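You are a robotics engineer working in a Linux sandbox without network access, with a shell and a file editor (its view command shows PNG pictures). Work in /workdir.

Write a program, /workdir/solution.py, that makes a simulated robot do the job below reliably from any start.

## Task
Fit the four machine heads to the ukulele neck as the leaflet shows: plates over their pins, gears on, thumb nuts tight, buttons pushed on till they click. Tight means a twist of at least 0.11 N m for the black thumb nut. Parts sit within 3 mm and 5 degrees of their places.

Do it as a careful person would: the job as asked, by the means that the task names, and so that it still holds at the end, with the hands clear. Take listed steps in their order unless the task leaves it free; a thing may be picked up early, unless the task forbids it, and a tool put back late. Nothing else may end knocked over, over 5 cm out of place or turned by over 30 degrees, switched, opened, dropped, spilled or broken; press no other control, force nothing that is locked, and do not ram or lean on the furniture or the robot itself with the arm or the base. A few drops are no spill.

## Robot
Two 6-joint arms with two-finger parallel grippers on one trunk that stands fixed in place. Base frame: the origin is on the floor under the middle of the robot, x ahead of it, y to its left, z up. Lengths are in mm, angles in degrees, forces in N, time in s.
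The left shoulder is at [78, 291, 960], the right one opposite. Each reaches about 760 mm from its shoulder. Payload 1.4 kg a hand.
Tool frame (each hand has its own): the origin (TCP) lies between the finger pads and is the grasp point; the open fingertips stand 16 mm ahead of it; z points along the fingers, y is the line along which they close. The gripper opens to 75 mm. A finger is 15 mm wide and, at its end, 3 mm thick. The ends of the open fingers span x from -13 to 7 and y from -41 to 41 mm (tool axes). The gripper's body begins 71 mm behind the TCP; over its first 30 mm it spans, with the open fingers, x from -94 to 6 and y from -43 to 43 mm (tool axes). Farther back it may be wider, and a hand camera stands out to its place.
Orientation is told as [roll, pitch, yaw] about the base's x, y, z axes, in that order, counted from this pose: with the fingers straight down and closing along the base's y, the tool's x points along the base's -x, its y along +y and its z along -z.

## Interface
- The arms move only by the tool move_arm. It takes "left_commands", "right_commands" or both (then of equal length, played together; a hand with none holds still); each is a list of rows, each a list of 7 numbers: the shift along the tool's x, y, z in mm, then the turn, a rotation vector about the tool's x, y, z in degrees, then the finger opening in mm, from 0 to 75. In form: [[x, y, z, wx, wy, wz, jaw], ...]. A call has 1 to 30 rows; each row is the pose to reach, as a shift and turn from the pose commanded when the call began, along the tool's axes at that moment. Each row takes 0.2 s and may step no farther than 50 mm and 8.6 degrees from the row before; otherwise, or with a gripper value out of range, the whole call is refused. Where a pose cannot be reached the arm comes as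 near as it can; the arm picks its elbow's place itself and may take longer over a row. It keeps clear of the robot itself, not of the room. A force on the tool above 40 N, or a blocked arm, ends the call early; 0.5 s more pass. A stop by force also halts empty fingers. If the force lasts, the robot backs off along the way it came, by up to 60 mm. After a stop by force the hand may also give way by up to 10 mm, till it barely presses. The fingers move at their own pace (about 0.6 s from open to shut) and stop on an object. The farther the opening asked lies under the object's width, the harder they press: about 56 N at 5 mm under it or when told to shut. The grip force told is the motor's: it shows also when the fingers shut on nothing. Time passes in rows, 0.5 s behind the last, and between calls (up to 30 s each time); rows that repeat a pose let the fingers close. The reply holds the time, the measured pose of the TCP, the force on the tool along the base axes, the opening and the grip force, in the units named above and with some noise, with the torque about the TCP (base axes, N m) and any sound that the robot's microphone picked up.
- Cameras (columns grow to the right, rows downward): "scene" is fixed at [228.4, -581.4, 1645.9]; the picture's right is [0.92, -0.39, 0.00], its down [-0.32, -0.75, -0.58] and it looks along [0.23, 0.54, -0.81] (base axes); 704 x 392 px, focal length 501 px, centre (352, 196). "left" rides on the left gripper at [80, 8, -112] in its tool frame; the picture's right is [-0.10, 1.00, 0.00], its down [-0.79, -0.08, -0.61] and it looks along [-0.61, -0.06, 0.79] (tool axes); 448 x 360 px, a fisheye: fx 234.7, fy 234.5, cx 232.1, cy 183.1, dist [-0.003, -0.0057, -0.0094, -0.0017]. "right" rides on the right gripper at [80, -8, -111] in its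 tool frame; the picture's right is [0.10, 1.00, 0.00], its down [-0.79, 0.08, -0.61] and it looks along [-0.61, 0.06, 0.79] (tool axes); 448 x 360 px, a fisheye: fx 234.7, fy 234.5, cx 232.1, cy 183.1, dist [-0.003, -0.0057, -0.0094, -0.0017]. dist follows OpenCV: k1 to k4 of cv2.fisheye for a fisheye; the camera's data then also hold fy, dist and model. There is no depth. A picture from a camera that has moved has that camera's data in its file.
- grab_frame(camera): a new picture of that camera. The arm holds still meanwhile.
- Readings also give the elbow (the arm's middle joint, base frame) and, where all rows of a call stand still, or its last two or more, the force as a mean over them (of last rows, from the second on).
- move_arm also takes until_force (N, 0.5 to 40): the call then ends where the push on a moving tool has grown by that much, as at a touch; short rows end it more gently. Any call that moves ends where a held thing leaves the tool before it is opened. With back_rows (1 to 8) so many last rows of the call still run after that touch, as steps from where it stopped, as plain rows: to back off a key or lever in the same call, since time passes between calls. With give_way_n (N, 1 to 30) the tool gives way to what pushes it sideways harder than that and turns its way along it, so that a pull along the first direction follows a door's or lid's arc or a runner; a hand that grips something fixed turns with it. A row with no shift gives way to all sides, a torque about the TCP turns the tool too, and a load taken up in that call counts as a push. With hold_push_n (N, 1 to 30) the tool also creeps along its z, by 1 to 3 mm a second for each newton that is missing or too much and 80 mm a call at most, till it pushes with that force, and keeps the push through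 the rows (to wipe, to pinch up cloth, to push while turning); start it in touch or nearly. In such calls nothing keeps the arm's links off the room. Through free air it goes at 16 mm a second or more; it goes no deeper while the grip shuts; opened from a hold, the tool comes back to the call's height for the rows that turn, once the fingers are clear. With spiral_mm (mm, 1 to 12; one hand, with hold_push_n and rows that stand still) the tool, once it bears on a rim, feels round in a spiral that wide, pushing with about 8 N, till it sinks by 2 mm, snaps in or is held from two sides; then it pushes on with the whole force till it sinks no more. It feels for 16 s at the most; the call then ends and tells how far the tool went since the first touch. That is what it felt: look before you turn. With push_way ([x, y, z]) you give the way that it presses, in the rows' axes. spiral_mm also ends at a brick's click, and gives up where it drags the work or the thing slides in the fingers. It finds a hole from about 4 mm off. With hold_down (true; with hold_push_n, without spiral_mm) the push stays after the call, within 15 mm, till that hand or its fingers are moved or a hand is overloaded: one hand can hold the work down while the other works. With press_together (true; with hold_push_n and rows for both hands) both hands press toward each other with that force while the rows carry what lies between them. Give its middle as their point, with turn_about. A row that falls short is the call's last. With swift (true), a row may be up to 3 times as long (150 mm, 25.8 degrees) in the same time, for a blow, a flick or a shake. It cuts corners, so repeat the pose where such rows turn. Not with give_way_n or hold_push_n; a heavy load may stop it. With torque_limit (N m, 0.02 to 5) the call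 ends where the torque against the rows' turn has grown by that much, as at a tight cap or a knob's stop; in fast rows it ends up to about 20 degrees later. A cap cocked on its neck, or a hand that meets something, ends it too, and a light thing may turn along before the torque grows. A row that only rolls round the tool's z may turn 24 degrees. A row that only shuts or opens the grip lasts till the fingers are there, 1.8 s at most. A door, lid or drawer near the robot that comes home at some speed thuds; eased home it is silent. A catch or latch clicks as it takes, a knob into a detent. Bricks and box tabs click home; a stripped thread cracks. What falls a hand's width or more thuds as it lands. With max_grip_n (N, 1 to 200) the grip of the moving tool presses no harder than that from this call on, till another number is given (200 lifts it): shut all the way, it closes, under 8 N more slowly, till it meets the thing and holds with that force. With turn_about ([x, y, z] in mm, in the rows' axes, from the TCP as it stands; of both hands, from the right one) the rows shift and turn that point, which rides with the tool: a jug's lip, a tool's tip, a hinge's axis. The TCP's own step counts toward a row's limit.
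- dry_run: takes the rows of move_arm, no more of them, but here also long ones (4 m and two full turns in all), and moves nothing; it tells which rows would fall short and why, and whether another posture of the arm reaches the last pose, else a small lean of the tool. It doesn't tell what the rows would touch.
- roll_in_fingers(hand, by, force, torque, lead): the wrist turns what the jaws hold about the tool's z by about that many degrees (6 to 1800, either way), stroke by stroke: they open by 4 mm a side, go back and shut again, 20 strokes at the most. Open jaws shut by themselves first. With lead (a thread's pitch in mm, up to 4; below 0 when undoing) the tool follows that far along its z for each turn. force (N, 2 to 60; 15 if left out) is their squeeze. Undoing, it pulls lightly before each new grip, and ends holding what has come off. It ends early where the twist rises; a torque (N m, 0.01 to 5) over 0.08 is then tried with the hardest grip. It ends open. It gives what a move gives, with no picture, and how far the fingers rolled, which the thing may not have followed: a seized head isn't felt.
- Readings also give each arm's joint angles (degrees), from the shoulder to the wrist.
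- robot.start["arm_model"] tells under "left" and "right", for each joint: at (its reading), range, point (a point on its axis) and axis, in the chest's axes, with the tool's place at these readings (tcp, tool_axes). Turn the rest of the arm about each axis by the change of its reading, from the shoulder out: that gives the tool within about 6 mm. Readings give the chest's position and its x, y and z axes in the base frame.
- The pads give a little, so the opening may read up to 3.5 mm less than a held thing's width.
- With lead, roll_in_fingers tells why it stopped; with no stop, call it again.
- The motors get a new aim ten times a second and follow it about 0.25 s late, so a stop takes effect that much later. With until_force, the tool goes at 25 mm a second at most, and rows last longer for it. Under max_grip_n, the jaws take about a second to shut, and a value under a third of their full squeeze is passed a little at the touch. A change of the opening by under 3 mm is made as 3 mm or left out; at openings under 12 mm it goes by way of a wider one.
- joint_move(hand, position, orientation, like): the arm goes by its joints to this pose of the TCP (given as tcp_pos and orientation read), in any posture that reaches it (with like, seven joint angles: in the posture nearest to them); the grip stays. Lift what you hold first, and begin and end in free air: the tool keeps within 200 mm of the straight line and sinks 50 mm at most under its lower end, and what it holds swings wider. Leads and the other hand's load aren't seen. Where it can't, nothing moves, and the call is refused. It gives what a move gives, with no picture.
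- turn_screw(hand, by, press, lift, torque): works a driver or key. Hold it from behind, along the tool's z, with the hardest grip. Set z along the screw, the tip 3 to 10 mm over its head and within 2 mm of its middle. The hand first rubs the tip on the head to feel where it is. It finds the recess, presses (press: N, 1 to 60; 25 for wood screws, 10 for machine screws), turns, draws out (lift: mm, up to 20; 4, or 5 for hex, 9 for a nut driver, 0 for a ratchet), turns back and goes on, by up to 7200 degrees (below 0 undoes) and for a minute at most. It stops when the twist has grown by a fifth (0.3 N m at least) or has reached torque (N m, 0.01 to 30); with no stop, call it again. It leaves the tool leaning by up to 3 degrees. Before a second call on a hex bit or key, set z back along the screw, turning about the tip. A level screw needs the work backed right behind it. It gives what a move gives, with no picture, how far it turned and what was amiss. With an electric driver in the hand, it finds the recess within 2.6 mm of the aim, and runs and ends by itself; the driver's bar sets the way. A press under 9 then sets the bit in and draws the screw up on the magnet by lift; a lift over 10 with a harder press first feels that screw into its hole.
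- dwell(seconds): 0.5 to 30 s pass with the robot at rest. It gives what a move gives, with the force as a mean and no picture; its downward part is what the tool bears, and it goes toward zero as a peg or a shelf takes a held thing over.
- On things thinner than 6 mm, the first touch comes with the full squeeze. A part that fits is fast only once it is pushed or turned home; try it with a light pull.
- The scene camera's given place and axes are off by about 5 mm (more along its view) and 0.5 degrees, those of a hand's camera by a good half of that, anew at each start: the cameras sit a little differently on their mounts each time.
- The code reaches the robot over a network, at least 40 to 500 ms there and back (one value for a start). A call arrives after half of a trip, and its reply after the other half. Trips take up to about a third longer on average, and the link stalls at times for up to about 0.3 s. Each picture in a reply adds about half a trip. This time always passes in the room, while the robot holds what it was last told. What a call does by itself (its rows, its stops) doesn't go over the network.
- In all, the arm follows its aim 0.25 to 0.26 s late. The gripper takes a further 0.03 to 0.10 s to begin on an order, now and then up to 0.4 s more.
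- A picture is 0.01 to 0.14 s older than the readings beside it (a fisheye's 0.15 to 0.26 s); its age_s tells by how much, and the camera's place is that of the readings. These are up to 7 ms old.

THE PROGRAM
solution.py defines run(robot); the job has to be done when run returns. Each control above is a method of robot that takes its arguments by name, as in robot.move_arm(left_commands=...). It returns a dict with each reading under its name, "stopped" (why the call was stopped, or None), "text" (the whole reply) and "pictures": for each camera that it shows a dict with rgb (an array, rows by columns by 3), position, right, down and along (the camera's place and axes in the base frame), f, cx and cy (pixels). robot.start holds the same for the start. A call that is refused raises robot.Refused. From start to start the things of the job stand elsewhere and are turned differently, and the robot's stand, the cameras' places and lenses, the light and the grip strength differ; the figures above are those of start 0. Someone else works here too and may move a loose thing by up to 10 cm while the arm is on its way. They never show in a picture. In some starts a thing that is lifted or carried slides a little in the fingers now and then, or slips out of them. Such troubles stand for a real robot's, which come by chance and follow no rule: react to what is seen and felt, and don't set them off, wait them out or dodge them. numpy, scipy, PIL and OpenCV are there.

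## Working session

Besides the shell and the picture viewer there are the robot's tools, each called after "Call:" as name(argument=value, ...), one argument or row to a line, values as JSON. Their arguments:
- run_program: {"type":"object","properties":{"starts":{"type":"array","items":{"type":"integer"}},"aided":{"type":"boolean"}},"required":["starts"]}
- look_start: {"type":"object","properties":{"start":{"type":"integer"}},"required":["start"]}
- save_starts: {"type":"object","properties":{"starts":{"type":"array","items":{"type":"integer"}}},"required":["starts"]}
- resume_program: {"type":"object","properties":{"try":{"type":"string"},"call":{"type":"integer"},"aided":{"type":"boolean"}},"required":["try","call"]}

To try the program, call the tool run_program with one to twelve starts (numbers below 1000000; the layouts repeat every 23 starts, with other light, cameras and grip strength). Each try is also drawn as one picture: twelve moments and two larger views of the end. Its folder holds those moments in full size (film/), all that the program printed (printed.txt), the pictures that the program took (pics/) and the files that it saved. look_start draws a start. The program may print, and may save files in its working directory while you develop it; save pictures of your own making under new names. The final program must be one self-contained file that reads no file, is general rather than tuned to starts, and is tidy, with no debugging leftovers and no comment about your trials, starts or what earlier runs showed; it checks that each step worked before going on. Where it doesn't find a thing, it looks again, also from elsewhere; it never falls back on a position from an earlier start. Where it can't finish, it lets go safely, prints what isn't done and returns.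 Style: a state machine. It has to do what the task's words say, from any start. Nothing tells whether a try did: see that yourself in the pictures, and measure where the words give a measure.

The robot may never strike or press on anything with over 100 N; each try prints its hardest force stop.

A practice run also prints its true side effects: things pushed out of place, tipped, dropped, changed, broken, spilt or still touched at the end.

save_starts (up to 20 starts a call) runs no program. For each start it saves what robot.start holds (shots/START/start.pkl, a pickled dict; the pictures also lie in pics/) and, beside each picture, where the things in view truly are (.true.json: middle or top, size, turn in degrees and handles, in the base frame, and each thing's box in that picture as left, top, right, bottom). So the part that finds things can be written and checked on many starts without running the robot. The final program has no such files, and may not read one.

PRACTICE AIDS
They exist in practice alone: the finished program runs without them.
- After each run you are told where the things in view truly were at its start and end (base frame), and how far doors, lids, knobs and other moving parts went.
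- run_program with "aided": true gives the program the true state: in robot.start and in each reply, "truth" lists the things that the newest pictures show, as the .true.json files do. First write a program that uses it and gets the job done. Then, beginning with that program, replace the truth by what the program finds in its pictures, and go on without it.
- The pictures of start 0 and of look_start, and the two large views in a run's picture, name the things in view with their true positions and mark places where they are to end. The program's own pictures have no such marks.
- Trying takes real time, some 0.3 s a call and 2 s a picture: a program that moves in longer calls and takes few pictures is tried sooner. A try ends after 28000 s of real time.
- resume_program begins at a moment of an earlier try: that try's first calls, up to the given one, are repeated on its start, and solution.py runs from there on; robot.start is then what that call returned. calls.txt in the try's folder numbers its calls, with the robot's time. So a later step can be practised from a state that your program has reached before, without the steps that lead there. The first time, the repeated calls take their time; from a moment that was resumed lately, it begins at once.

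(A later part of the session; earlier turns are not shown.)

```bash
cd /workdir && ls -la . dev dev/src runs | head -120 && wc -l dev/src/*.py
```

```text
.:
total 100
drwxr-xr-x  8 agent agent  4096 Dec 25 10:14 .
drwxr-xr-x 22 root  root   4096 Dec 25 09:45 ..
drwxr-xr-x  3 agent agent  4096 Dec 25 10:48 dev
drwxr-xr-x  2 agent agent  4096 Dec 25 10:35 out
drwxr-xr-x  2 agent agent  4096 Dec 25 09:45 pics
drwxr-xr-x 18 agent agent  4096 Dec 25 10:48 runs
drwxr-xr-x 27 agent agent  4096 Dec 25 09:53 shots
-rw-r--r--  1 agent agent 63625 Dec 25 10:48 solution.py
drwxr-xr-x  3 agent agent  4096 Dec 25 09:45 start0

dev:
total 80
drwxr-xr-x 3 agent agent 4096 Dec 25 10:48 .
drwxr-xr-x 8 agent agent 4096 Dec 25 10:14 ..
-rw-r--r-- 1 agent agent 5474 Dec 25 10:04 base.py
-rw-r--r-- 1 agent agent  491 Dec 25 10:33 build.py
-rw-r--r-- 1 agent agent 3505 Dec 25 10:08 cal.py
-rw-r--r-- 1 agent agent  457 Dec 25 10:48 ed.py
-rw-r--r-- 1 agent agent  939 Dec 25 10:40 fake.py
-rw-r--r-- 1 agent agent 6995 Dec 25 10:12 geo.py
-rw-r--r-- 1 agent agent 1356 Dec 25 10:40 hook.py
-rw-r--r-- 1 agent agent 1094 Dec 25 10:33 lib.py
-rw-r--r-- 1 agent agent  872 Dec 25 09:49 mont.py
-rw-r--r-- 1 agent agent 1570 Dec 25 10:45 replay.py
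drwxr-xr-x 2 agent agent 4096 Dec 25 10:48 src
-rw-r--r-- 1 agent agent  903 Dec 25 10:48 t1.py
-rw-r--r-- 1 agent agent  930 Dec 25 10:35 t2.py
-rw-r--r-- 1 agent agent 1921 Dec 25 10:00 t3.py
-rw-r--r-- 1 agent agent 1300 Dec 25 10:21 x_servo.py
-rw-r--r-- 1 agent agent 1738 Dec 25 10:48 x_survey.py

dev/src:
total 84
drwxr-xr-x 2 agent agent  4096 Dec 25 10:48 .
drwxr-xr-x 3 agent agent  4096 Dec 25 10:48 ..
-rw-r--r-- 1 agent agent   649 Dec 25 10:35 00_head.py
-rw-r--r-- 1 agent agent  2259 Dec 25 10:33 10_geometry.py
-rw-r--r-- 1 agent agent  6666 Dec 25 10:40 20_shapes.py
-rw-r--r-- 1 agent agent  4029 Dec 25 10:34 30_kinematics.py
-rw-r--r-- 1 agent agent  6634 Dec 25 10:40 40_estimate.py
-rw-r--r-- 1 agent agent 11611 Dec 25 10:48 50_vision.py
-rw-r--r-- 1 agent agent  4024 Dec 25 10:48 60_arm.py
-rw-r--r-- 1 agent agent  5364 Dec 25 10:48 65_room.py
-rw-r--r-- 1 agent agent  7629 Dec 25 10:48 70_shop.py
-rw-r--r-- 1 agent agent  4336 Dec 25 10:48 73_parts.py
-rw-r--r-- 1 agent agent  7326 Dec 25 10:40 75_survey.py

runs:
total 72
drwxr-xr-x 18 agent agent 4096 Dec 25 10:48 .
drwxr-xr-x  8 agent agent 4096 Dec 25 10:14 ..
drwxr-xr-x  3 agent agent 4096 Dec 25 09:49 002_start1
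drwxr-xr-x  4 agent agent 4096 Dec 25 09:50 003_start0
drwxr-xr-x  4 agent agent 4096 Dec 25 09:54 005_start0
drwxr-xr-x  4 agent agent 4096 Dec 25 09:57 006_start10
drwxr-xr-x  4 agent agent 4096 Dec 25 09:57 006_start3
drwxr-xr-x  4 agent agent 4096 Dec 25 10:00 007_start3
drwxr-xr-x  4 agent agent 4096 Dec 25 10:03 008_start19
drwxr-xr-x  4 agent agent 4096 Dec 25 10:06 009_start16
drwxr-xr-x  4 agent agent 4096 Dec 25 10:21 010_start16
drwxr-xr-x  4 agent agent 4096 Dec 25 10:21 010_start3
drwxr-xr-x  4 agent agent 4096 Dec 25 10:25 011_start3
drwxr-xr-x  4 agent agent 4096 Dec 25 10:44 012_start14
drwxr-xr-x  4 agent agent 4096 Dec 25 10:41 012_start16
drwxr-xr-x  4 agent agent 4096 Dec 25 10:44 012_start7
drwxr-xr-x  4 agent agent 4096 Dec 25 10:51 013_start16
drwxr-xr-x  4 agent agent 4096 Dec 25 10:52 013_start5
   18 dev/src/00_head.py
   77 dev/src/10_geometry.py
  142 dev/src/20_shapes.py
   70 dev/src/30_kinematics.py
  168 dev/src/40_estimate.py
  217 dev/src/50_vision.py
   92 dev/src/60_arm.py
  107 dev/src/65_room.py
  140 dev/src/70_shop.py
   77 dev/src/73_parts.py
  146 dev/src/75_survey.py
 1254 total
```

```bash
cd /workdir && cat dev/src/00_*.py dev/src/10_*.py dev/src/20_*.py dev/src/30_*.py
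```

```text
"""Fit four machine heads to a ukulele neck: plates, gears, thumb nuts, buttons.

The hand cameras measure the outlines of the neck and the parts. One Kalman filter turns these
measurements into the places of the things and the errors of both arms. A state machine then takes
one part after the other through finding, picking, bringing, fitting and checking.

Lengths are in mm, angles in degrees, forces in N. Poses are 4 x 4 matrices.
"""
import functools
import itertools
from dataclasses import dataclass

import cv2
import numpy as np
from scipy.spatial import ConvexHull
from scipy.spatial.transform import Rotation

SIDES = ("left", "right")


# ------------------------------------------------------------------------------------ geometry

def frame(shift=(0, 0, 0), turn=(0, 0, 0)):
    """Poses from shifts and rotation vectors."""
    shift, turn = np.broadcast_arrays(np.asarray(shift, float), np.asarray(turn, float))
    pose = np.zeros(shift.shape[:-1] + (4, 4))
    matrices = Rotation.from_rotvec(np.radians(turn).reshape(-1, 3)).as_matrix()
    pose[..., :3, :3] = matrices.reshape(shift.shape + (3,))
    pose[..., :3, 3] = shift
    pose[..., 3, 3] = 1
    return pose


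def spin(axis, angle):
    """Turns about the x, y or z axis (0, 1, 2)."""
    angle = np.radians(angle)
    pose = np.zeros(np.shape(angle) + (4, 4)) + np.eye(4)
    i, j = (axis + 1) % 3, (axis + 2) % 3
    pose[..., i, i] = pose[..., j, j] = np.cos(angle)
    pose[..., j, i], pose[..., i, j] = np.sin(angle), -np.sin(angle)
    return pose


def twisted(twist):
    return frame(twist[..., :3], twist[..., 3:])


def twist_of(pose):
    turn = Rotation.from_matrix(pose[..., :3, :3].reshape(-1, 3, 3)).as_rotvec(degrees=True)
    return np.concatenate([pose[..., :3, 3], turn.reshape(pose.shape[:-2] + (3,))], -1)


def inverse(pose):
    return np.linalg.inv(pose)


def carry(pose, points):
    """Points of a frame, told in the frame around it."""
    points = np.asarray(points, float)
    if points.ndim == 1:
        return pose[..., :3, :3] @ points + pose[..., :3, 3]
    return points @ np.swapaxes(pose[..., :3, :3], -1, -2) + pose[..., None, :3, 3]


def flat(x, y, z=0.0, yaw=0.0):
    return frame((x, y, z), (0, 0, yaw))


def yaw_of(pose):
    return np.degrees(np.arctan2(pose[..., 1, 0] - pose[..., 0, 1], pose[..., 0, 0] + pose[..., 1, 1]))


def lean_of(pose):
    return np.degrees(np.arccos(np.clip(pose[..., 2, 2], -1, 1)))


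def wrap(angle):
    return (angle + 180) % 360 - 180


def unit(vectors):
    return vectors / (np.linalg.norm(vectors, axis=-1, keepdims=True) + 1e-12)


def ramp(value, low, high):
    return np.clip((value - low) / (high - low), 0, 1)


def grid(*axes):
    return np.stack(np.meshgrid(*axes, indexing="ij"), -1).reshape(-1, len(axes)).astype(float)


def span(reach, step):
    count = int(np.ceil(reach / step))
    return np.arange(-count, count + 1) * step


# -------------------------------------------------------------------------------------- shapes

class Solid:
    """A convex lump. Its material says what its outline looks like; None only hides things."""

    def __init__(self, corners, material):
        hull = ConvexHull(corners)
        self.corners, self.material, self.planes = corners, material, hull.equations
        self.middle = corners.mean(0)
        face, k = np.nonzero(hull.neighbors > np.arange(len(hull.simplices))[:, None])
        self.faces = face, hull.neighbors[face, k]
        self.starts = corners[hull.simplices[face, (k + 1) % 3]]
        self.runs = corners[hull.simplices[face, (k + 2) % 3]] - self.starts

    def outline(self, eye, step):
        """Points on the outline as the eye sees it, and their outward normals."""
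        facing = self.planes @ np.append(eye, 1) > 0
        rim = facing[self.faces[0]] != facing[self.faces[1]]
        starts, runs = self.starts[rim], self.runs[rim]
        lengths = np.linalg.norm(runs, axis=1)
        ends = np.cumsum(lengths)
        along = np.arange(step / 2, lengths.sum(), step)
        edge = np.searchsorted(ends, along)
        points = starts[edge] + runs[edge] * (1 - (ends[edge] - along) / lengths[edge])[:, None]
        normals = unit(np.cross(runs[edge], points - eye))
        return points, normals * np.sign(((points - self.middle) * normals).sum(1))[:, None]

    def entry(self, eye, points, margin=0.0):
        """Where the rays to the points enter, as a share of the way; infinite if they miss."""
        rates = (points - eye) @ self.planes[:, :3].T
        shares = (margin - self.planes @ np.append(eye, 1)) / np.where(rates == 0, 1e-9, rates)
        first = np.where(rates < 0, shares, -9).max(1)
        last = np.where(rates >= 0, shares, 9).min(1)
        return np.where((first < last) & (last > 0), first, np.inf)


class Shape:
    """Solids, with round holes (x, y, radius, height) through the first of them."""

    def __init__(self, solids, holes=()):
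        self.solids, self.holes = solids, holes
        self.corners = np.vstack([solid.corners for solid in solids])
        self.middle = (self.corners.min(0) + self.corners.max(0)) / 2
        self.radius = np.linalg.norm(self.corners - self.middle, axis=1).max()

    def outline(self, eye, step):
        pieces = [(solid, *solid.outline(eye, step)) for solid in self.solids if solid.material]
        for x, y, radius, height in self.holes:
            ring = circle(1, int(7 * radius / step) + 4)
            far = ring @ (eye[:2] - (x, y)) < 0
            pieces.append((self.solids[0], np.c_[(x, y) + radius * ring, height * ~far],
                           np.c_[-ring, np.zeros(len(ring))]))
        kept = []
        for solid, points, normals in pieces:
            clear = np.ones(len(points), bool)
            for other in self.solids:
                if other is not solid:
                    limit = np.inf if other.material in (solid.material, None) else 1
                    clear &= other.entry(eye, points + 0.6 * normals, 0.45) >= limit
            kept.append((points[clear], normals[clear], np.full(clear.sum(), solid.material, "U8")))
        return [np.concatenate(column) for column in zip(*kept)]

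    def hides(self, eye, points, margin):
        rays = unit(points - eye)
        near = np.linalg.norm(np.cross(rays, self.middle - eye), axis=1) < self.radius + margin
        hidden = np.zeros(len(points), bool)
        if near.any():
            for solid in self.solids:
                hidden[near] |= solid.entry(eye, points[near], margin) < 1
        return hidden


def circle(radius, count=24):
    angles = np.arange(count) * 2 * np.pi / count
    return radius * np.c_[np.cos(angles), np.sin(angles)]


def prism(outline, low, high):
    return np.vstack([np.c_[outline, np.full(len(outline), z)] for z in (low, high)])


def box(xs, ys, zs):
    return grid(xs, ys, zs)


def lathe(profile, x=0.0, y=0.0):
    return np.vstack([np.c_[circle(radius) + (x, y), np.full(24, z)] for radius, z in profile])


def rod(radius, x0, x1, y, z):
    return lathe([(radius, x0), (radius, x1)], y, z)[:, [2, 0, 1]]


def mirrored(half):
    return np.array(half + [(x, -y) for x, y in half], float)


# The neck's frame lies on the headstock between the posts, with y toward the head's end. A part's
# frame lies on its underside. The seats are the plates' frames on the neck, in the leaflet's order.
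NECK_HEIGHT = 48.5
SEATS = [flat(-23, 34), flat(-23, -34), flat(23, 34, 0, 180), flat(23, -34, 0, 180)]
TIP = np.array([1.2, 0, 16.3])
POST_HEIGHT = 19.0
PIN_Y = 15.7
PLATE_THICKNESS = 2.0
SHAFT_Y, SHAFT_Z, SHAFT_END = -16.8, 6.4, -39.5
HEADSTOCK = mirrored([(90, 0), (80.5, 42.5), (76, 46.5), (-61.5, 43.6), (-93.5, 22.6), (-110, 21)])[:, ::-1]
BUTTON = mirrored([(13.5, 6), (2.5, 13.9), (-7.4, 13.15), (-11.1, 10.8), (-13.1, 6.8)])

NECK = Shape(
    [Solid(prism(HEADSTOCK[HEADSTOCK[:, 1] > -100], -14.5, 0), "wood"),
     Solid(box((-23, 23), (-380, -92), (-22, 2)), None)]
    + [Solid(lathe([(3, 11.3), (3, 17.5), (2.2, POST_HEIGHT)], *seat[:2, 3]), "post") for seat in SEATS])
LEAFLET = Shape([Solid(prism([(0, -210), (0, 210), (3, -210), (3, 210)], 0, 297) @ spin(1, 30)[:3, :3].T, "paper")])
PLATFORM = Shape([Solid(box((-65, 165), (-412, 412), (850, 897)), None)])
SHAPES = {
    "plate": Shape(
        [Solid(box((-15.7, 15.7), (-22.7, 20.8), (0, PLATE_THICKNESS)), "steel"),
         Solid(box((-15.7, -12.7), (-21.6, -12), (0, 11.5)), "steel"),
         Solid(box((12.7, 15.7), (-21.6, -12), (0, 11.5)), "steel"),
         Solid(rod(4, -12.7, 12.7, SHAFT_Y, SHAFT_Z), "steel"),
         Solid(rod(2.3, SHAFT_END, -15.7, SHAFT_Y, SHAFT_Z), "steel")],
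        [(0, 0, 4.8, PLATE_THICKNESS), (0, PIN_Y, 2, PLATE_THICKNESS)]),
    "gear": Shape([Solid(lathe([(12.2, 0), (12.2, 8)]), "brass")]),
    "nut": Shape([Solid(lathe([(9.1, 0), (9.1, 10)]), "black")]),
    "button": Shape([Solid(prism(BUTTON, 1.5, 7.5), "ivory")]),
}


@functools.cache
def finger_shape(gap):
    """Both fingers in the tool's frame, from sections of (z, back x, thickness)."""
    pieces = [([(16.3, -4, 3), (7, -13.5, 4.5), (-10, -25.4, 7.35)], "finger"),
              ([(-10, -25.4, 7.35), (-35, -62, 17)], None), ([(-35, -62, 17), (-55, -94, 24), (-75, -94, 30)], None)]
    solids = []
    for way, (sections, material) in itertools.product((-1, 1), pieces):
        corners = [(x, way * (gap / 2 + y), z) for z, back, thickness in sections
                   for x, y in ((6.7, 0), (6.7, thickness), (back, 0), (back, thickness / 2))]
        solids.append(Solid(np.array(corners), material))
    return Shape(solids)


# ---------------------------------------------------------------------------------- kinematics

JOINTS = [0, 1, 3, 4, 5, 6]


class Linkage:
    """One arm's kinematics as its motors see it, for any number of postures at once."""

    def __init__(self, start, side):
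        model = start["arm_model"][side]
        at, axes = np.array(model["at"])[JOINTS], np.array(model["axis"])[JOINTS]
        base, shoulder, elbow, wrist, bend, _ = np.array(model["point"])[JOINTS]
        centre = bend + axes[4] * ((wrist - bend) @ axes[4])
        self.limits = np.array(model["range"], float)[JOINTS]
        self.limits[0] = np.sort(self.limits[0] * np.sign(axes[0, 2]))
        self.foot = np.array([*base[:2], shoulder[2] + start["chest position"][2]])
        self.offset = np.linalg.norm((shoulder - base)[:2])
        self.upper, self.fore = np.linalg.norm(elbow - shoulder), np.linalg.norm(wrist - elbow)
        self.crook = np.degrees(np.arccos((wrist - elbow)[2] / self.fore)) - at[1] - at[2]
        self.drop = np.linalg.norm(centre - wrist)
        self.tool = np.array(model["tool_axes"]) @ (model["tcp"] - centre)

    def links(self, q):
        """The frames at the elbow, the wrist and the TCP."""
        q = np.moveaxis(np.asarray(q, float), -1, 0)
        elbow = frame(self.foot) @ spin(2, q[0]) @ flat(self.offset, 0) @ spin(1, q[1]) @ flat(0, 0, self.upper)
        wrist = elbow @ spin(1, q[2] + self.crook) @ flat(0, 0, self.fore) @ spin(1, q[3] - self.crook)
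        return elbow, wrist, wrist @ flat(0, 0, self.drop) @ spin(0, q[4] - 90) @ spin(2, q[5]) @ frame(self.tool)

    def pose(self, q):
        return self.links(q)[-1]

    def joints(self, pose):
        """The posture for a pose; out of reach, the elbow's angle falls below its straight value."""
        centre = carry(pose, -self.tool) - self.foot
        swing = np.degrees(np.arctan2(centre[..., 1], centre[..., 0]))
        local = spin(2, -swing) @ pose
        pitch = np.arctan2(local[..., 0, 2], local[..., 2, 2]) % (2 * np.pi)
        bend = -np.degrees(np.arcsin(np.clip(local[..., 1, 2], -1, 1)))
        roll = np.degrees(np.arctan2(local[..., 1, 0], local[..., 1, 1]))
        out = np.hypot(centre[..., 0], centre[..., 1]) - self.offset - self.drop * np.sin(pitch)
        up = centre[..., 2] - self.drop * np.cos(pitch)
        cosine = (out ** 2 + up ** 2 - self.upper ** 2 - self.fore ** 2) / (2 * self.upper * self.fore)
        knee = np.arccos(np.clip(cosine, -1, 1))
        lift = np.arctan2(out, up) - np.arctan2(self.fore * np.sin(knee), self.upper + self.fore * np.cos(knee))
        lift, knee = np.degrees(lift), np.degrees(knee) - self.crook - 100 * np.maximum(cosine - 1, 0)
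        return np.stack([swing, lift, knee, np.degrees(pitch) - lift - knee, bend + 90, roll], -1)

    def spare(self, q):
        """How many degrees lie between a posture and the nearest end of a joint's use."""
        low = self.limits[:, 0].copy()
        low[2] = 12 - self.crook
        return np.minimum(q - low, self.limits[:, 1] - q).min(-1)

    def jacobian(self, q, point=(0, 0, 0)):
        """Motion of a point of the tool (mm) and turn (degrees) in base axes, per degree of each joint."""
        poses = self.pose(q + np.vstack([np.zeros(6), 0.01 * np.eye(6)])) @ frame(point)
        moves = twist_of(inverse(poses[0]) @ poses[1:]) / 0.01
        return np.vstack([poses[0, :3, :3] @ moves[:, :3].T, poses[0, :3, :3] @ moves[:, 3:].T])

    def leverage(self, q):
        """How far the hand's weight hangs out from each joint, in units of 300 mm."""
        elbow, wrist, tool = self.links(q)
        weight = carry(tool, (-self.tool[0], 0, -110))
        out = np.stack([np.cos(np.radians(q[..., 0])), np.sin(np.radians(q[..., 0])), 0 * q[..., 0]], -1)
        levers = [((weight - origin) * out).sum(-1) for origin in (self.foot, elbow[..., :3, 3], wrist[..., :3, 3])]
        sideways = -100 * np.sin(np.radians(q[..., 4] - 90))
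        return np.stack([0 * sideways, *levers, sideways, 0 * sideways], -1) / 300
```

```bash
cd /workdir && cat dev/src/40_*.py dev/src/50_*.py dev/src/60_*.py
```

```text
# ---------------------------------------------------------------------------------- estimation

class Filter:
    """A Kalman filter over named blocks. A pose is any function of a batch of states."""

    def __init__(self):
        self.mean, self.cov, self.blocks = np.zeros(0), np.zeros((0, 0)), {}

    def reset(self, name, sigma):
        """Give a block, new or old, the mean zero and its own doubt."""
        if name not in self.blocks:
            self.blocks[name] = slice(len(self.mean), len(self.mean) + len(sigma))
            self.mean, self.cov = np.pad(self.mean, (0, len(sigma))), np.pad(self.cov, (0, len(sigma)))
        self.fade(name, np.zeros(len(sigma)), sigma)

    def fade(self, name, keep, sigma):
        block = self.blocks[name]
        self.mean[block] *= keep
        self.cov[block] *= keep[:, None]
        self.cov[:, block] *= keep
        self.loosen(name, np.sqrt(1 - keep ** 2) * sigma)

    def loosen(self, name, sigma):
        block = self.blocks[name]
        self.cov[block, block] += np.diag(np.square(sigma))

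    def tie(self, name, slope):
        """Replace a block by a linear function of the state's error."""
        block = self.blocks[name]
        change = np.eye(len(self.mean))
        change[block] = slope
        self.cov = change @ self.cov @ change.T
        self.mean[block] = 0

    def linearise(self, function, state=None):
        """A pose and the slope of its own twist over the state."""
        state = self.mean if state is None else state
        poses = function(state + np.vstack([0 * state, 1e-3 * np.eye(len(state))]))
        return poses[0], twist_of(inverse(poses[0]) @ poses[1:]).T / 1e-3

    def update(self, function, seen, information, pull):
        """Take in a cost of t'(information)t + 2 pull't on the twist t from the seen pose."""
        state = self.mean
        for _ in range(3):
            pose, slope = self.linearise(function, state)
            off = twist_of(inverse(seen) @ pose) + slope @ (self.mean - state)
            cross = self.cov @ slope.T
            gain = cross @ inverse(np.eye(6) + information @ slope @ cross)
            state = self.mean - gain @ (information @ off + pull)
        cov = self.cov - gain @ information @ cross.T
        self.mean, self.cov = state, (cov + cov.T) / 2


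class Thing:
    """Something whose pose is estimated in the frame of its parent: the bench, the neck or a hand."""

    def __init__(self, belief, kind, shape, parent, local, sigma):
        self.belief, self.kind, self.shape = belief, kind, shape
        self.put(parent, local, sigma)

    def put(self, parent, local, sigma):
        self.parent, self.local = parent, local
        self.belief.reset(self, sigma)

    def hand_over(self, parent):
        local, slope = self.belief.linearise(lambda x: inverse(parent.poses(x)) @ self.poses(x))
        self.parent, self.local = parent, local
        self.belief.tie(self, slope)

    def poses(self, x):
        own = self.local @ twisted(x[..., self.belief.blocks[self]])
        return own if self.parent is None else self.parent.poses(x) @ own

    @property
    def pose(self):
        return self.poses(self.belief.mean)

    @property
    def middle(self):
        return carry(self.pose, self.shape.middle)

    def seen_from(self, other):
        return inverse(other.pose) @ self.pose

    def doubt(self, other):
        """Standard deviations of its twist relative to another thing."""
        slope = self.belief.linearise(lambda x: inverse(other.poses(x)) @ self.poses(x))[1]
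        return np.sqrt(np.diag(slope @ self.belief.cov @ slope.T))


class ArmModel:
    """Where a hand and its camera truly are, given the motors' readings."""

    DOUBTS = {
        "zero": [1.5, 2, 2, 2.5, 2.5, 2.5],
        "gain": [0.3, 0.3, 0.3, 0.3, 0.3, 0.3],
        "sag": [0, 0.6, 0.6, 1, 1, 0],
        "foot": [3, 3, 3, 0.3, 0.3, 0.3],
        "wrist": [3, 3, 3, 1, 1, 1],
        "camera": [2.5, 2.5, 2.5, 0.4, 0.4, 0.4],
        "drift": [0.08, 0.1, 0.1, 0.15, 0.15, 0.15],
        "play": [0.08, 0.03, 0.03, 0.06, 0.08, 0.12],
    }
    MIDDLE = np.array([0, 45, 80, 45, 90, 0])

    def __init__(self, belief, start, side):
        self.belief, self.side = belief, side
        self.linkage = Linkage(start, side)
        self.read = read_pose(start, side)
        self.q = self.linkage.joints(self.read)
        self.mount = inverse(self.read) @ camera_pose(start["pictures"][side])
        for name, sigma in self.DOUBTS.items():
            belief.reset((side, name), np.array(sigma))

    def note(self, reply):
        """Take new readings; the errors that no formula holds fade as the joints move."""
        self.read = read_pose(reply, self.side)
        q = self.linkage.joints(self.read)
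        moved = np.abs(q - self.q)
        self.q = q
        self.belief.fade((self.side, "drift"), np.full(6, np.exp(-moved.max() / 40)), self.DOUBTS["drift"])
        self.belief.fade((self.side, "play"), np.exp(-(moved / 0.25) ** 2), self.DOUBTS["play"])

    def block(self, x, name):
        return x[..., self.belief.blocks[self.side, name]]

    def true_poses(self, x, q):
        error = (self.block(x, "zero") + self.block(x, "drift") + self.block(x, "play")
                 + self.block(x, "gain") * (q - self.MIDDLE) / 60 + self.block(x, "sag") * self.linkage.leverage(q))
        foot = frame(self.linkage.foot)
        return (foot @ twisted(self.block(x, "foot")) @ inverse(foot)
                @ self.linkage.pose(q + error) @ twisted(self.block(x, "wrist")))

    def poses(self, x):
        return self.true_poses(x, self.q)

    def camera_poses(self, x, q):
        return self.true_poses(x, q) @ self.mount @ twisted(self.block(x, "camera"))

    @property
    def pose(self):
        return self.poses(self.belief.mean)

    def pose_at(self, q):
        return self.true_poses(self.belief.mean, q)

    def joints_for(self, pose):
        """The readings at which the hand truly has this pose."""
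        q = self.linkage.joints(pose @ inverse(self.pose) @ self.read)
        for _ in range(4):
            q = self.linkage.joints(pose @ inverse(self.pose_at(q)) @ self.linkage.pose(q))
        return q


def read_pose(reply, side):
    pose = np.eye(4)
    pose[:3, :3] = Rotation.from_euler("xyz", reply[side + "_orientation"], degrees=True).as_matrix()
    pose[:3, 3] = reply[side + "_tcp_pos"]
    return pose @ spin(1, 180)


def camera_pose(data):
    pose = np.eye(4)
    pose[:3, :3] = Rotation.from_matrix(np.array([data["right"], data["down"], data["along"]]).T).as_matrix()
    pose[:3, 3] = data["position"]
    return pose


# -------------------------------------------------------------------------------------- vision

def colour_features(rgb):
    """Redness, yellowness and brightness, as logarithms."""
    logs = np.log(rgb + 4)
    return np.stack([logs[..., 0] - logs[..., 1], logs[..., 1] - logs[..., 2], logs[..., 1]], -1)


def likeness(material, colour):
    """How much a colour, told relative to the bench's, looks like a material: 0 to 1."""
    red, yellow, bright = colour[..., 0], colour[..., 1], colour[..., 2]
    if material == "bench":
        return (ramp(red, -0.1, -0.05) * ramp(red, 0.15, 0.08) * ramp(yellow, -0.15, -0.07)
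                * ramp(yellow, 0.28, 0.16) * ramp(bright, -1.35, -0.95))
    if material == "wood":
        return ramp(red, 0.1, 0.26) * ramp(yellow, 0.45, 0.3) * ramp(bright, -2.1, -1.6)
    if material == "brass":
        return ramp(yellow, 0.15, 0.38) * ramp(bright, -1.7, -1.2) * ramp(red, 0.36, 0.26)
    if material == "black":
        return ramp(bright, -0.75, -1.25) * ramp(red, 0.3, 0.2)
    pale = ramp(yellow, -0.05, -0.15) * ramp(red, 0.1, 0.0)
    return pale * ramp(bright, -0.8, -0.4) if material == "ivory" else pale


def boundary(material, inner, outer):
    """How much a pair of colours looks like the edge of a material: 0 to 1."""
    def gained(name):
        return likeness(name, inner) - likeness(name, outer)

    if material == "post":
        return ramp(outer[..., 0] - inner[..., 0], 0.05, 0.2) * likeness("wood", outer)
    if material == "wood":
        return likeness("wood", inner) * np.maximum(1 - likeness("wood", outer), ramp(inner[..., 0] - outer[..., 0], 0.07, 0.17))
    if material == "finger":
        darker = ramp(outer[..., 2] - inner[..., 2], 0.15, 0.5)
        return ramp(inner[..., 2], -0.3, -0.6) * np.maximum(darker, -gained("wood"))
    if material == "paper":
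        brighter = 0.7 * ramp(inner[..., 2] - outer[..., 2], 0.05, 0.25) * likeness("ivory", inner)
        return np.maximum(brighter, likeness("bench", outer) * likeness("steel", inner))
    if material == "steel":
        return np.maximum.reduce([gained("steel"), -gained("bench"), -gained("wood"), 0 * inner[..., 0]])
    return np.maximum(gained(material), 0)


def sample(image, pixels):
    shape = pixels.shape[:-1]
    pixels = pixels.reshape(-1, 2).astype(np.float32)
    rows = np.pad(pixels, ((0, 256 - len(pixels) % 256), (0, 0))).reshape(-1, 256, 2)
    values = cv2.remap(image, rows, None, cv2.INTER_LINEAR, borderMode=cv2.BORDER_REPLICATE)
    return values.reshape(-1, *image.shape[2:])[:len(pixels)].reshape(shape + image.shape[2:])


class Picture:
    """One picture of a hand's fisheye camera."""

    def __init__(self, data, bench_colour):
        self.focus = np.array([data["f"], data["fy"]])
        self.centre = np.array([data["cx"], data["cy"]])
        self.bend = np.array([*data["dist"][::-1], 1])
        rgb = np.asarray(data["rgb"], np.float32)
        self.size = np.array(rgb.shape[1::-1])
        self.light = 255 * (rgb / 255) ** 2.2
        colour = colour_features(cv2.GaussianBlur(rgb, (0, 0), 0.7))
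        self.bench_colour = self.commonest(colour[:240:2, ::2].reshape(-1, 3), bench_colour)
        self.colour = (colour - self.bench_colour).astype(np.float32)

    @staticmethod
    def commonest(colours, guess):
        for width in (0.1, 0.07, 0.05, 0.04):
            near = (np.abs(colours - guess) < (width, 1.4 * width, 0.8)).all(1)
            if near.sum() < 1200:
                break
            guess = np.median(colours[near], axis=0)
        return guess

    def project(self, points):
        radius = np.hypot(points[..., 0], points[..., 1]) + 1e-9
        angle = np.minimum(np.arctan2(radius, points[..., 2]), 1.35)
        return self.centre + self.focus * points[..., :2] * (angle * np.polyval(self.bend, angle ** 2) / radius)[..., None]

    def rays(self, pixels):
        offsets = (pixels - self.centre) / self.focus
        radius = angle = np.linalg.norm(offsets, axis=-1, keepdims=True) + 1e-9
        for _ in range(6):
            angle = radius / np.polyval(self.bend, angle ** 2)
        return np.concatenate([offsets * np.sin(angle) / radius, np.cos(angle)], -1)

    def shows(self, pixels):
        """Inside the lens's circle and above the gripper's body."""
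        return ((pixels > 4).all(-1) & (pixels[..., 0] < self.size[0] - 5) & (pixels[..., 1] < self.centre[1] + 55)
                & (np.linalg.norm(pixels - self.centre, axis=-1) < 0.94 * self.focus[0]))

    def edges(self, pixels, normals, materials, reach):
        """Along each normal, the distance to the best edge of that material, and its weight."""
        steps = span(reach + 3, 0.5)
        lines = pixels[:, None] + normals[:, None] * steps[:, None]
        across = (normals[:, ::-1] * (1, -1))[:, None]
        light = sum(sample(self.light, lines + k * across) for k in (-1, 0, 1)) / 3
        slope = np.linalg.norm(light[:, 7:-3] - light[:, 3:-7], axis=2)
        rgb = 255 * (light / 255) ** (1 / 2.2)
        contrast = np.linalg.norm(rgb[:, 7:-3] - rgb[:, 3:-7], axis=2)
        colour = colour_features(rgb) - self.bench_colour
        fits = np.zeros_like(slope)
        for material in set(materials):
            rows = materials == material
            fits[rows] = boundary(material, colour[rows, :-10], colour[rows, 10:])
        steps = steps[5:-5]
        peaks = (slope[:, 1:-1] >= slope[:, :-2]) & (slope[:, 1:-1] > slope[:, 2:])
        merit = peaks * (np.sqrt(contrast) * fits * np.exp(-0.5 * (steps / reach) ** 2))[:, 1:-1]
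        rows, best = np.arange(len(pixels)), merit.argmax(1) + 1
        before, top, after = (slope[rows, best + k] for k in (-1, 0, 1))
        distances = steps[best] + np.clip(0.25 * (before - after) / np.minimum(before - 2 * top + after, -1e-6), -0.5, 0.5)
        return distances, (merit.max(1) > 0) * fits[rows, best] * ramp(contrast[rows, best], 0, 20)


@dataclass
class Sighting:
    """A shape's pose in the camera's frame, what the edges say about it and how many of them agree."""
    pose: np.ndarray
    information: np.ndarray
    pull: np.ndarray
    support: float
    count: int


class Tracker:
    """Fits a shape's outline to a picture. Screens are the (shape, pose) pairs that may hide it."""

    FLOOR = np.diag(np.square([0.12, 0.12, 0.12, 0.12, 0.12, 0.12]))
    BLOOM = 0.25

    def __init__(self, picture, shape, screens):
        self.picture, self.shape = picture, shape
        self.screens = [(screen, inverse(pose)) for screen, pose in screens]

    def outline(self, pose):
        """The visible outline: points, normals and materials."""
        eye = inverse(pose)[:3, 3]
        step = max(np.linalg.norm(eye) / self.picture.focus[0] * 2.5, self.shape.radius / 90)
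        points, normals, materials = self.shape.outline(eye, step)
        beside = carry(pose, points + normals * step / 2)
        shown = self.picture.shows(self.picture.project(beside))
        for screen, into in self.screens:
            shown &= ~screen.hides(into[:3, 3], carry(into, beside), 1.0)
        return points[shown], normals[shown], materials[shown]

    def pixels(self, pose, points, normals):
        pixels = self.picture.project(carry(pose, points))
        return pixels, unit(self.picture.project(carry(pose, points + 0.1 * normals)) - pixels)

    def scores(self, pose, twists, width=2.5):
        """How well the outline at a pose, moved by each twist, lies between the right colours."""
        points, normals, materials = self.outline(pose)
        if len(points) < 8:
            return np.zeros(len(twists))
        pixels, outward = self.pixels(pose @ twisted(twists), points, normals)
        inner, outer = (sample(self.picture.colour, pixels + way * width * outward) for way in (-1, 1))
        total = sum(boundary(material, inner[:, materials == material], outer[:, materials == material]).sum(1)
                    for material in set(materials))
        return total / len(points)

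    def sparse_scores(self, pose, twists):
        """Like scores, for far-flung twists of a big flat shape: sums up what shows of its outline."""
        points, normals, materials = self.shape.outline(inverse(pose)[:3, 3], 25)
        pixels, outward = self.pixels(pose @ twisted(twists), points, normals)
        inner, outer = (sample(self.picture.colour, pixels + way * 4 * outward) for way in (-1, 1))
        return (boundary(materials[0], inner, outer) * self.picture.shows(pixels)).sum(1)

    def find(self, expected, cov):
        """Fit near the expected pose; where that is in doubt, search by trial poses first."""
        random = np.random.default_rng(0)
        points = self.outline(expected)[0][::4]
        if len(points) < 2:
            return self.fit(expected, expected, cov)
        pose, spread, size = expected, cov, self.picture.focus[0] * self.shape.radius / np.linalg.norm(expected[:3, 3])
        for _ in range(4):
            twists = random.multivariate_normal(np.zeros(6), 1.5 * spread, 500, check_valid="ignore")
            moves = self.picture.project(carry(pose @ twisted(twists[:40]), points)) - self.picture.project(carry(pose, points))
            blur = np.sqrt(np.mean(moves ** 2))
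            if blur < 1.8:
                break
            best = twists[np.argsort(-self.scores(pose, twists, np.clip(blur / 2, 2, max(2, min(size / 5, 9)))))[:20]]
            pose, spread = pose @ twisted((best[0] + np.median(best, axis=0)) / 2), np.cov(best.T) * 0.7 + 0.02 * spread
        return self.fit(pose, expected, cov, (5, 3, 2, 1.5) if blur > 1 or pose is not expected else (3, 2, 1.5))

    def fit(self, pose, expected, cov, reaches=(5, 3, 2, 1.5)):
        """Starting from a pose, balance the edges against the expected pose and its covariance."""
        sighting = Sighting(pose, np.zeros((6, 6)), np.zeros(6), 0.0, 0)
        nudges = twisted(0.01 * np.eye(6))
        for reach in reaches:
            points, normals, materials = self.outline(pose)
            if len(points) < 8:
                return Sighting(pose, np.zeros((6, 6)), np.zeros(6), 0.0, len(points))
            pixels, outward = self.pixels(pose, points, normals)
            distances, weights = self.picture.edges(pixels, outward, materials, reach)
            slopes = ((self.picture.project(carry(pose @ nudges, points)) - pixels) * outward).sum(-1).T / 0.01
            slopes = np.c_[slopes, np.ones(len(points))]
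            off, step = twist_of(inverse(expected) @ pose), np.zeros(7)
            for _ in range(4):
                misses = slopes @ step - distances
                trust = weights / (1 + (misses / (0.35 * reach)) ** 2) / 0.6 ** 2
                normal = slopes.T @ (slopes * trust[:, None])
                normal[6, 6] += 1 / self.BLOOM ** 2
                pull = -slopes.T @ (trust * distances)
                share = normal[:6, 6] / normal[6, 6]
                information = normal[:6, :6] - np.outer(share, normal[6, :6])
                reduced = pull[:6] - share * pull[6]
                step[:6] = np.linalg.solve(np.eye(6) + cov @ information, -off - cov @ reduced)
                step[6] = -(pull[6] + normal[6, :6] @ step[:6]) / normal[6, 6]
            pose = pose @ twisted(step[:6])
            soften = inverse(np.eye(6) + information @ self.FLOOR)
            agree = (weights > 0.3) & (np.abs(slopes @ step - distances) < 1.2)
            support = agree.sum() / max((agree | (materials != "post")).sum(), 1)
            sighting = Sighting(pose, soften @ information, soften @ (reduced + information @ step[:6]), support, len(points))
        return sighting


# -------------------------------------------------------------------------------------- motion

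class Trouble(Exception):
    """A step did not go as meant."""


class Arm:
    """Sends one arm along joint postures and keeps track of the pose it was last told."""

    STEP_MM, STEP_DEGREES = 36, 6
    STIFFNESS = np.array([80, 80, 80, 10, 10, 10])

    def __init__(self, robot, belief, side):
        self.robot, self.side = robot, side
        self.model = ArmModel(belief, robot.start, side)
        self.linkage = self.model.linkage
        self.reply = robot.start
        self.aim, self.settled = self.model.read, 0
        self.jaw = min(self.gap, 75)
        self.held = None

    @property
    def gap(self):
        return self.reply[self.side + "_finger_gap"]

    @property
    def force(self):
        return np.array(self.reply.get(self.side + "_mean force", self.reply[self.side + "_force"]))

    @property
    def pose(self):
        return self.model.pose

    @property
    def aimed_joints(self):
        return self.linkage.joints(self.aim)

    def send(self, postures, jaws=None, **options):
        """Play one row per posture. Returns why the robot ended early, if it did."""
        poses = self.linkage.pose(np.array(postures))
        jaws = np.broadcast_to(self.jaw if jaws is None else jaws, len(poses))
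        while len(poses):
            twists = twist_of(inverse(self.aim) @ poses[:30])
            count = max(1, int(np.cumprod(np.linalg.norm(twists[:, 3:], axis=1) < 140).sum()))
            rows = np.c_[twists[:count], np.clip(jaws[:count], 0, 75)].tolist()
            self.reply = self.robot.move_arm(**{self.side + "_commands": rows}, **options)
            self.model.note(self.reply)
            self.aim, self.jaw = poses[count - 1], jaws[count - 1]
            ended = self.reply["stopped"] or next((key for key in self.reply if "out of reach" in key), None)
            if ended:
                self.aim, self.settled = self.model.read, 0
                return ended
            poses, jaws = poses[count:], jaws[count:]
        return None

    def between(self, postures, step=STEP_MM):
        """Rows from the present aim through these postures."""
        rows = [self.aimed_joints]
        for goal in postures:
            poses = self.linkage.pose(np.linspace(rows[-1], goal, 13))
            twists = twist_of(inverse(poses[:-1]) @ poses[1:]) * 12
            need = max(np.linalg.norm(twists[:, :3], axis=1).max() / step,
                       np.linalg.norm(twists[:, 3:], axis=1).max() / self.STEP_DEGREES)
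            rows += list(np.linspace(rows[-1], goal, int(need) + 2)[1:])
        return rows[1:]

    def wobble(self, q, point, size=1.0):
        """A small turn about a point of the tool that moves every joint beyond its friction."""
        turn = carry(spin(2, q[0]), (1.0, 0.9, 0.5))
        slope = self.linkage.jacobian(q, point)
        return size * np.linalg.solve(slope.T @ slope + 0.01 * np.eye(6), slope.T @ np.r_[0, 0, 0, turn])

    def strain(self, q, point, force):
        """How far beyond a posture to aim for a point of the tool to exert a force."""
        return np.degrees(np.degrees(force @ self.linkage.jacobian(q, point)[:3]) / 1000 / self.STIFFNESS)

    def settling(self, q, point=TIP, size=1.0, count=10):
        """Rows that rock ever less about a posture, so that friction leaves the joints right there."""
        swing = self.wobble(q, point, size)
        return [q + swing * (1 - k / count) * (-1) ** k for k in range(count + 1)]

    def move(self, postures, jaw=None, settle=False, step=STEP_MM):
        """Go through free air."""
        rows = self.between(postures, step)
        ended = self.send(rows + (self.settling(rows[-1]) if settle else []), jaw)
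        if ended:
            raise Trouble(f"the {self.side} arm ended early: {ended}")
        if settle:
            self.settled += 1
            self.aim = self.aim @ twisted(twist_of(inverse(self.aim) @ self.model.read) / min(self.settled, 4))
```

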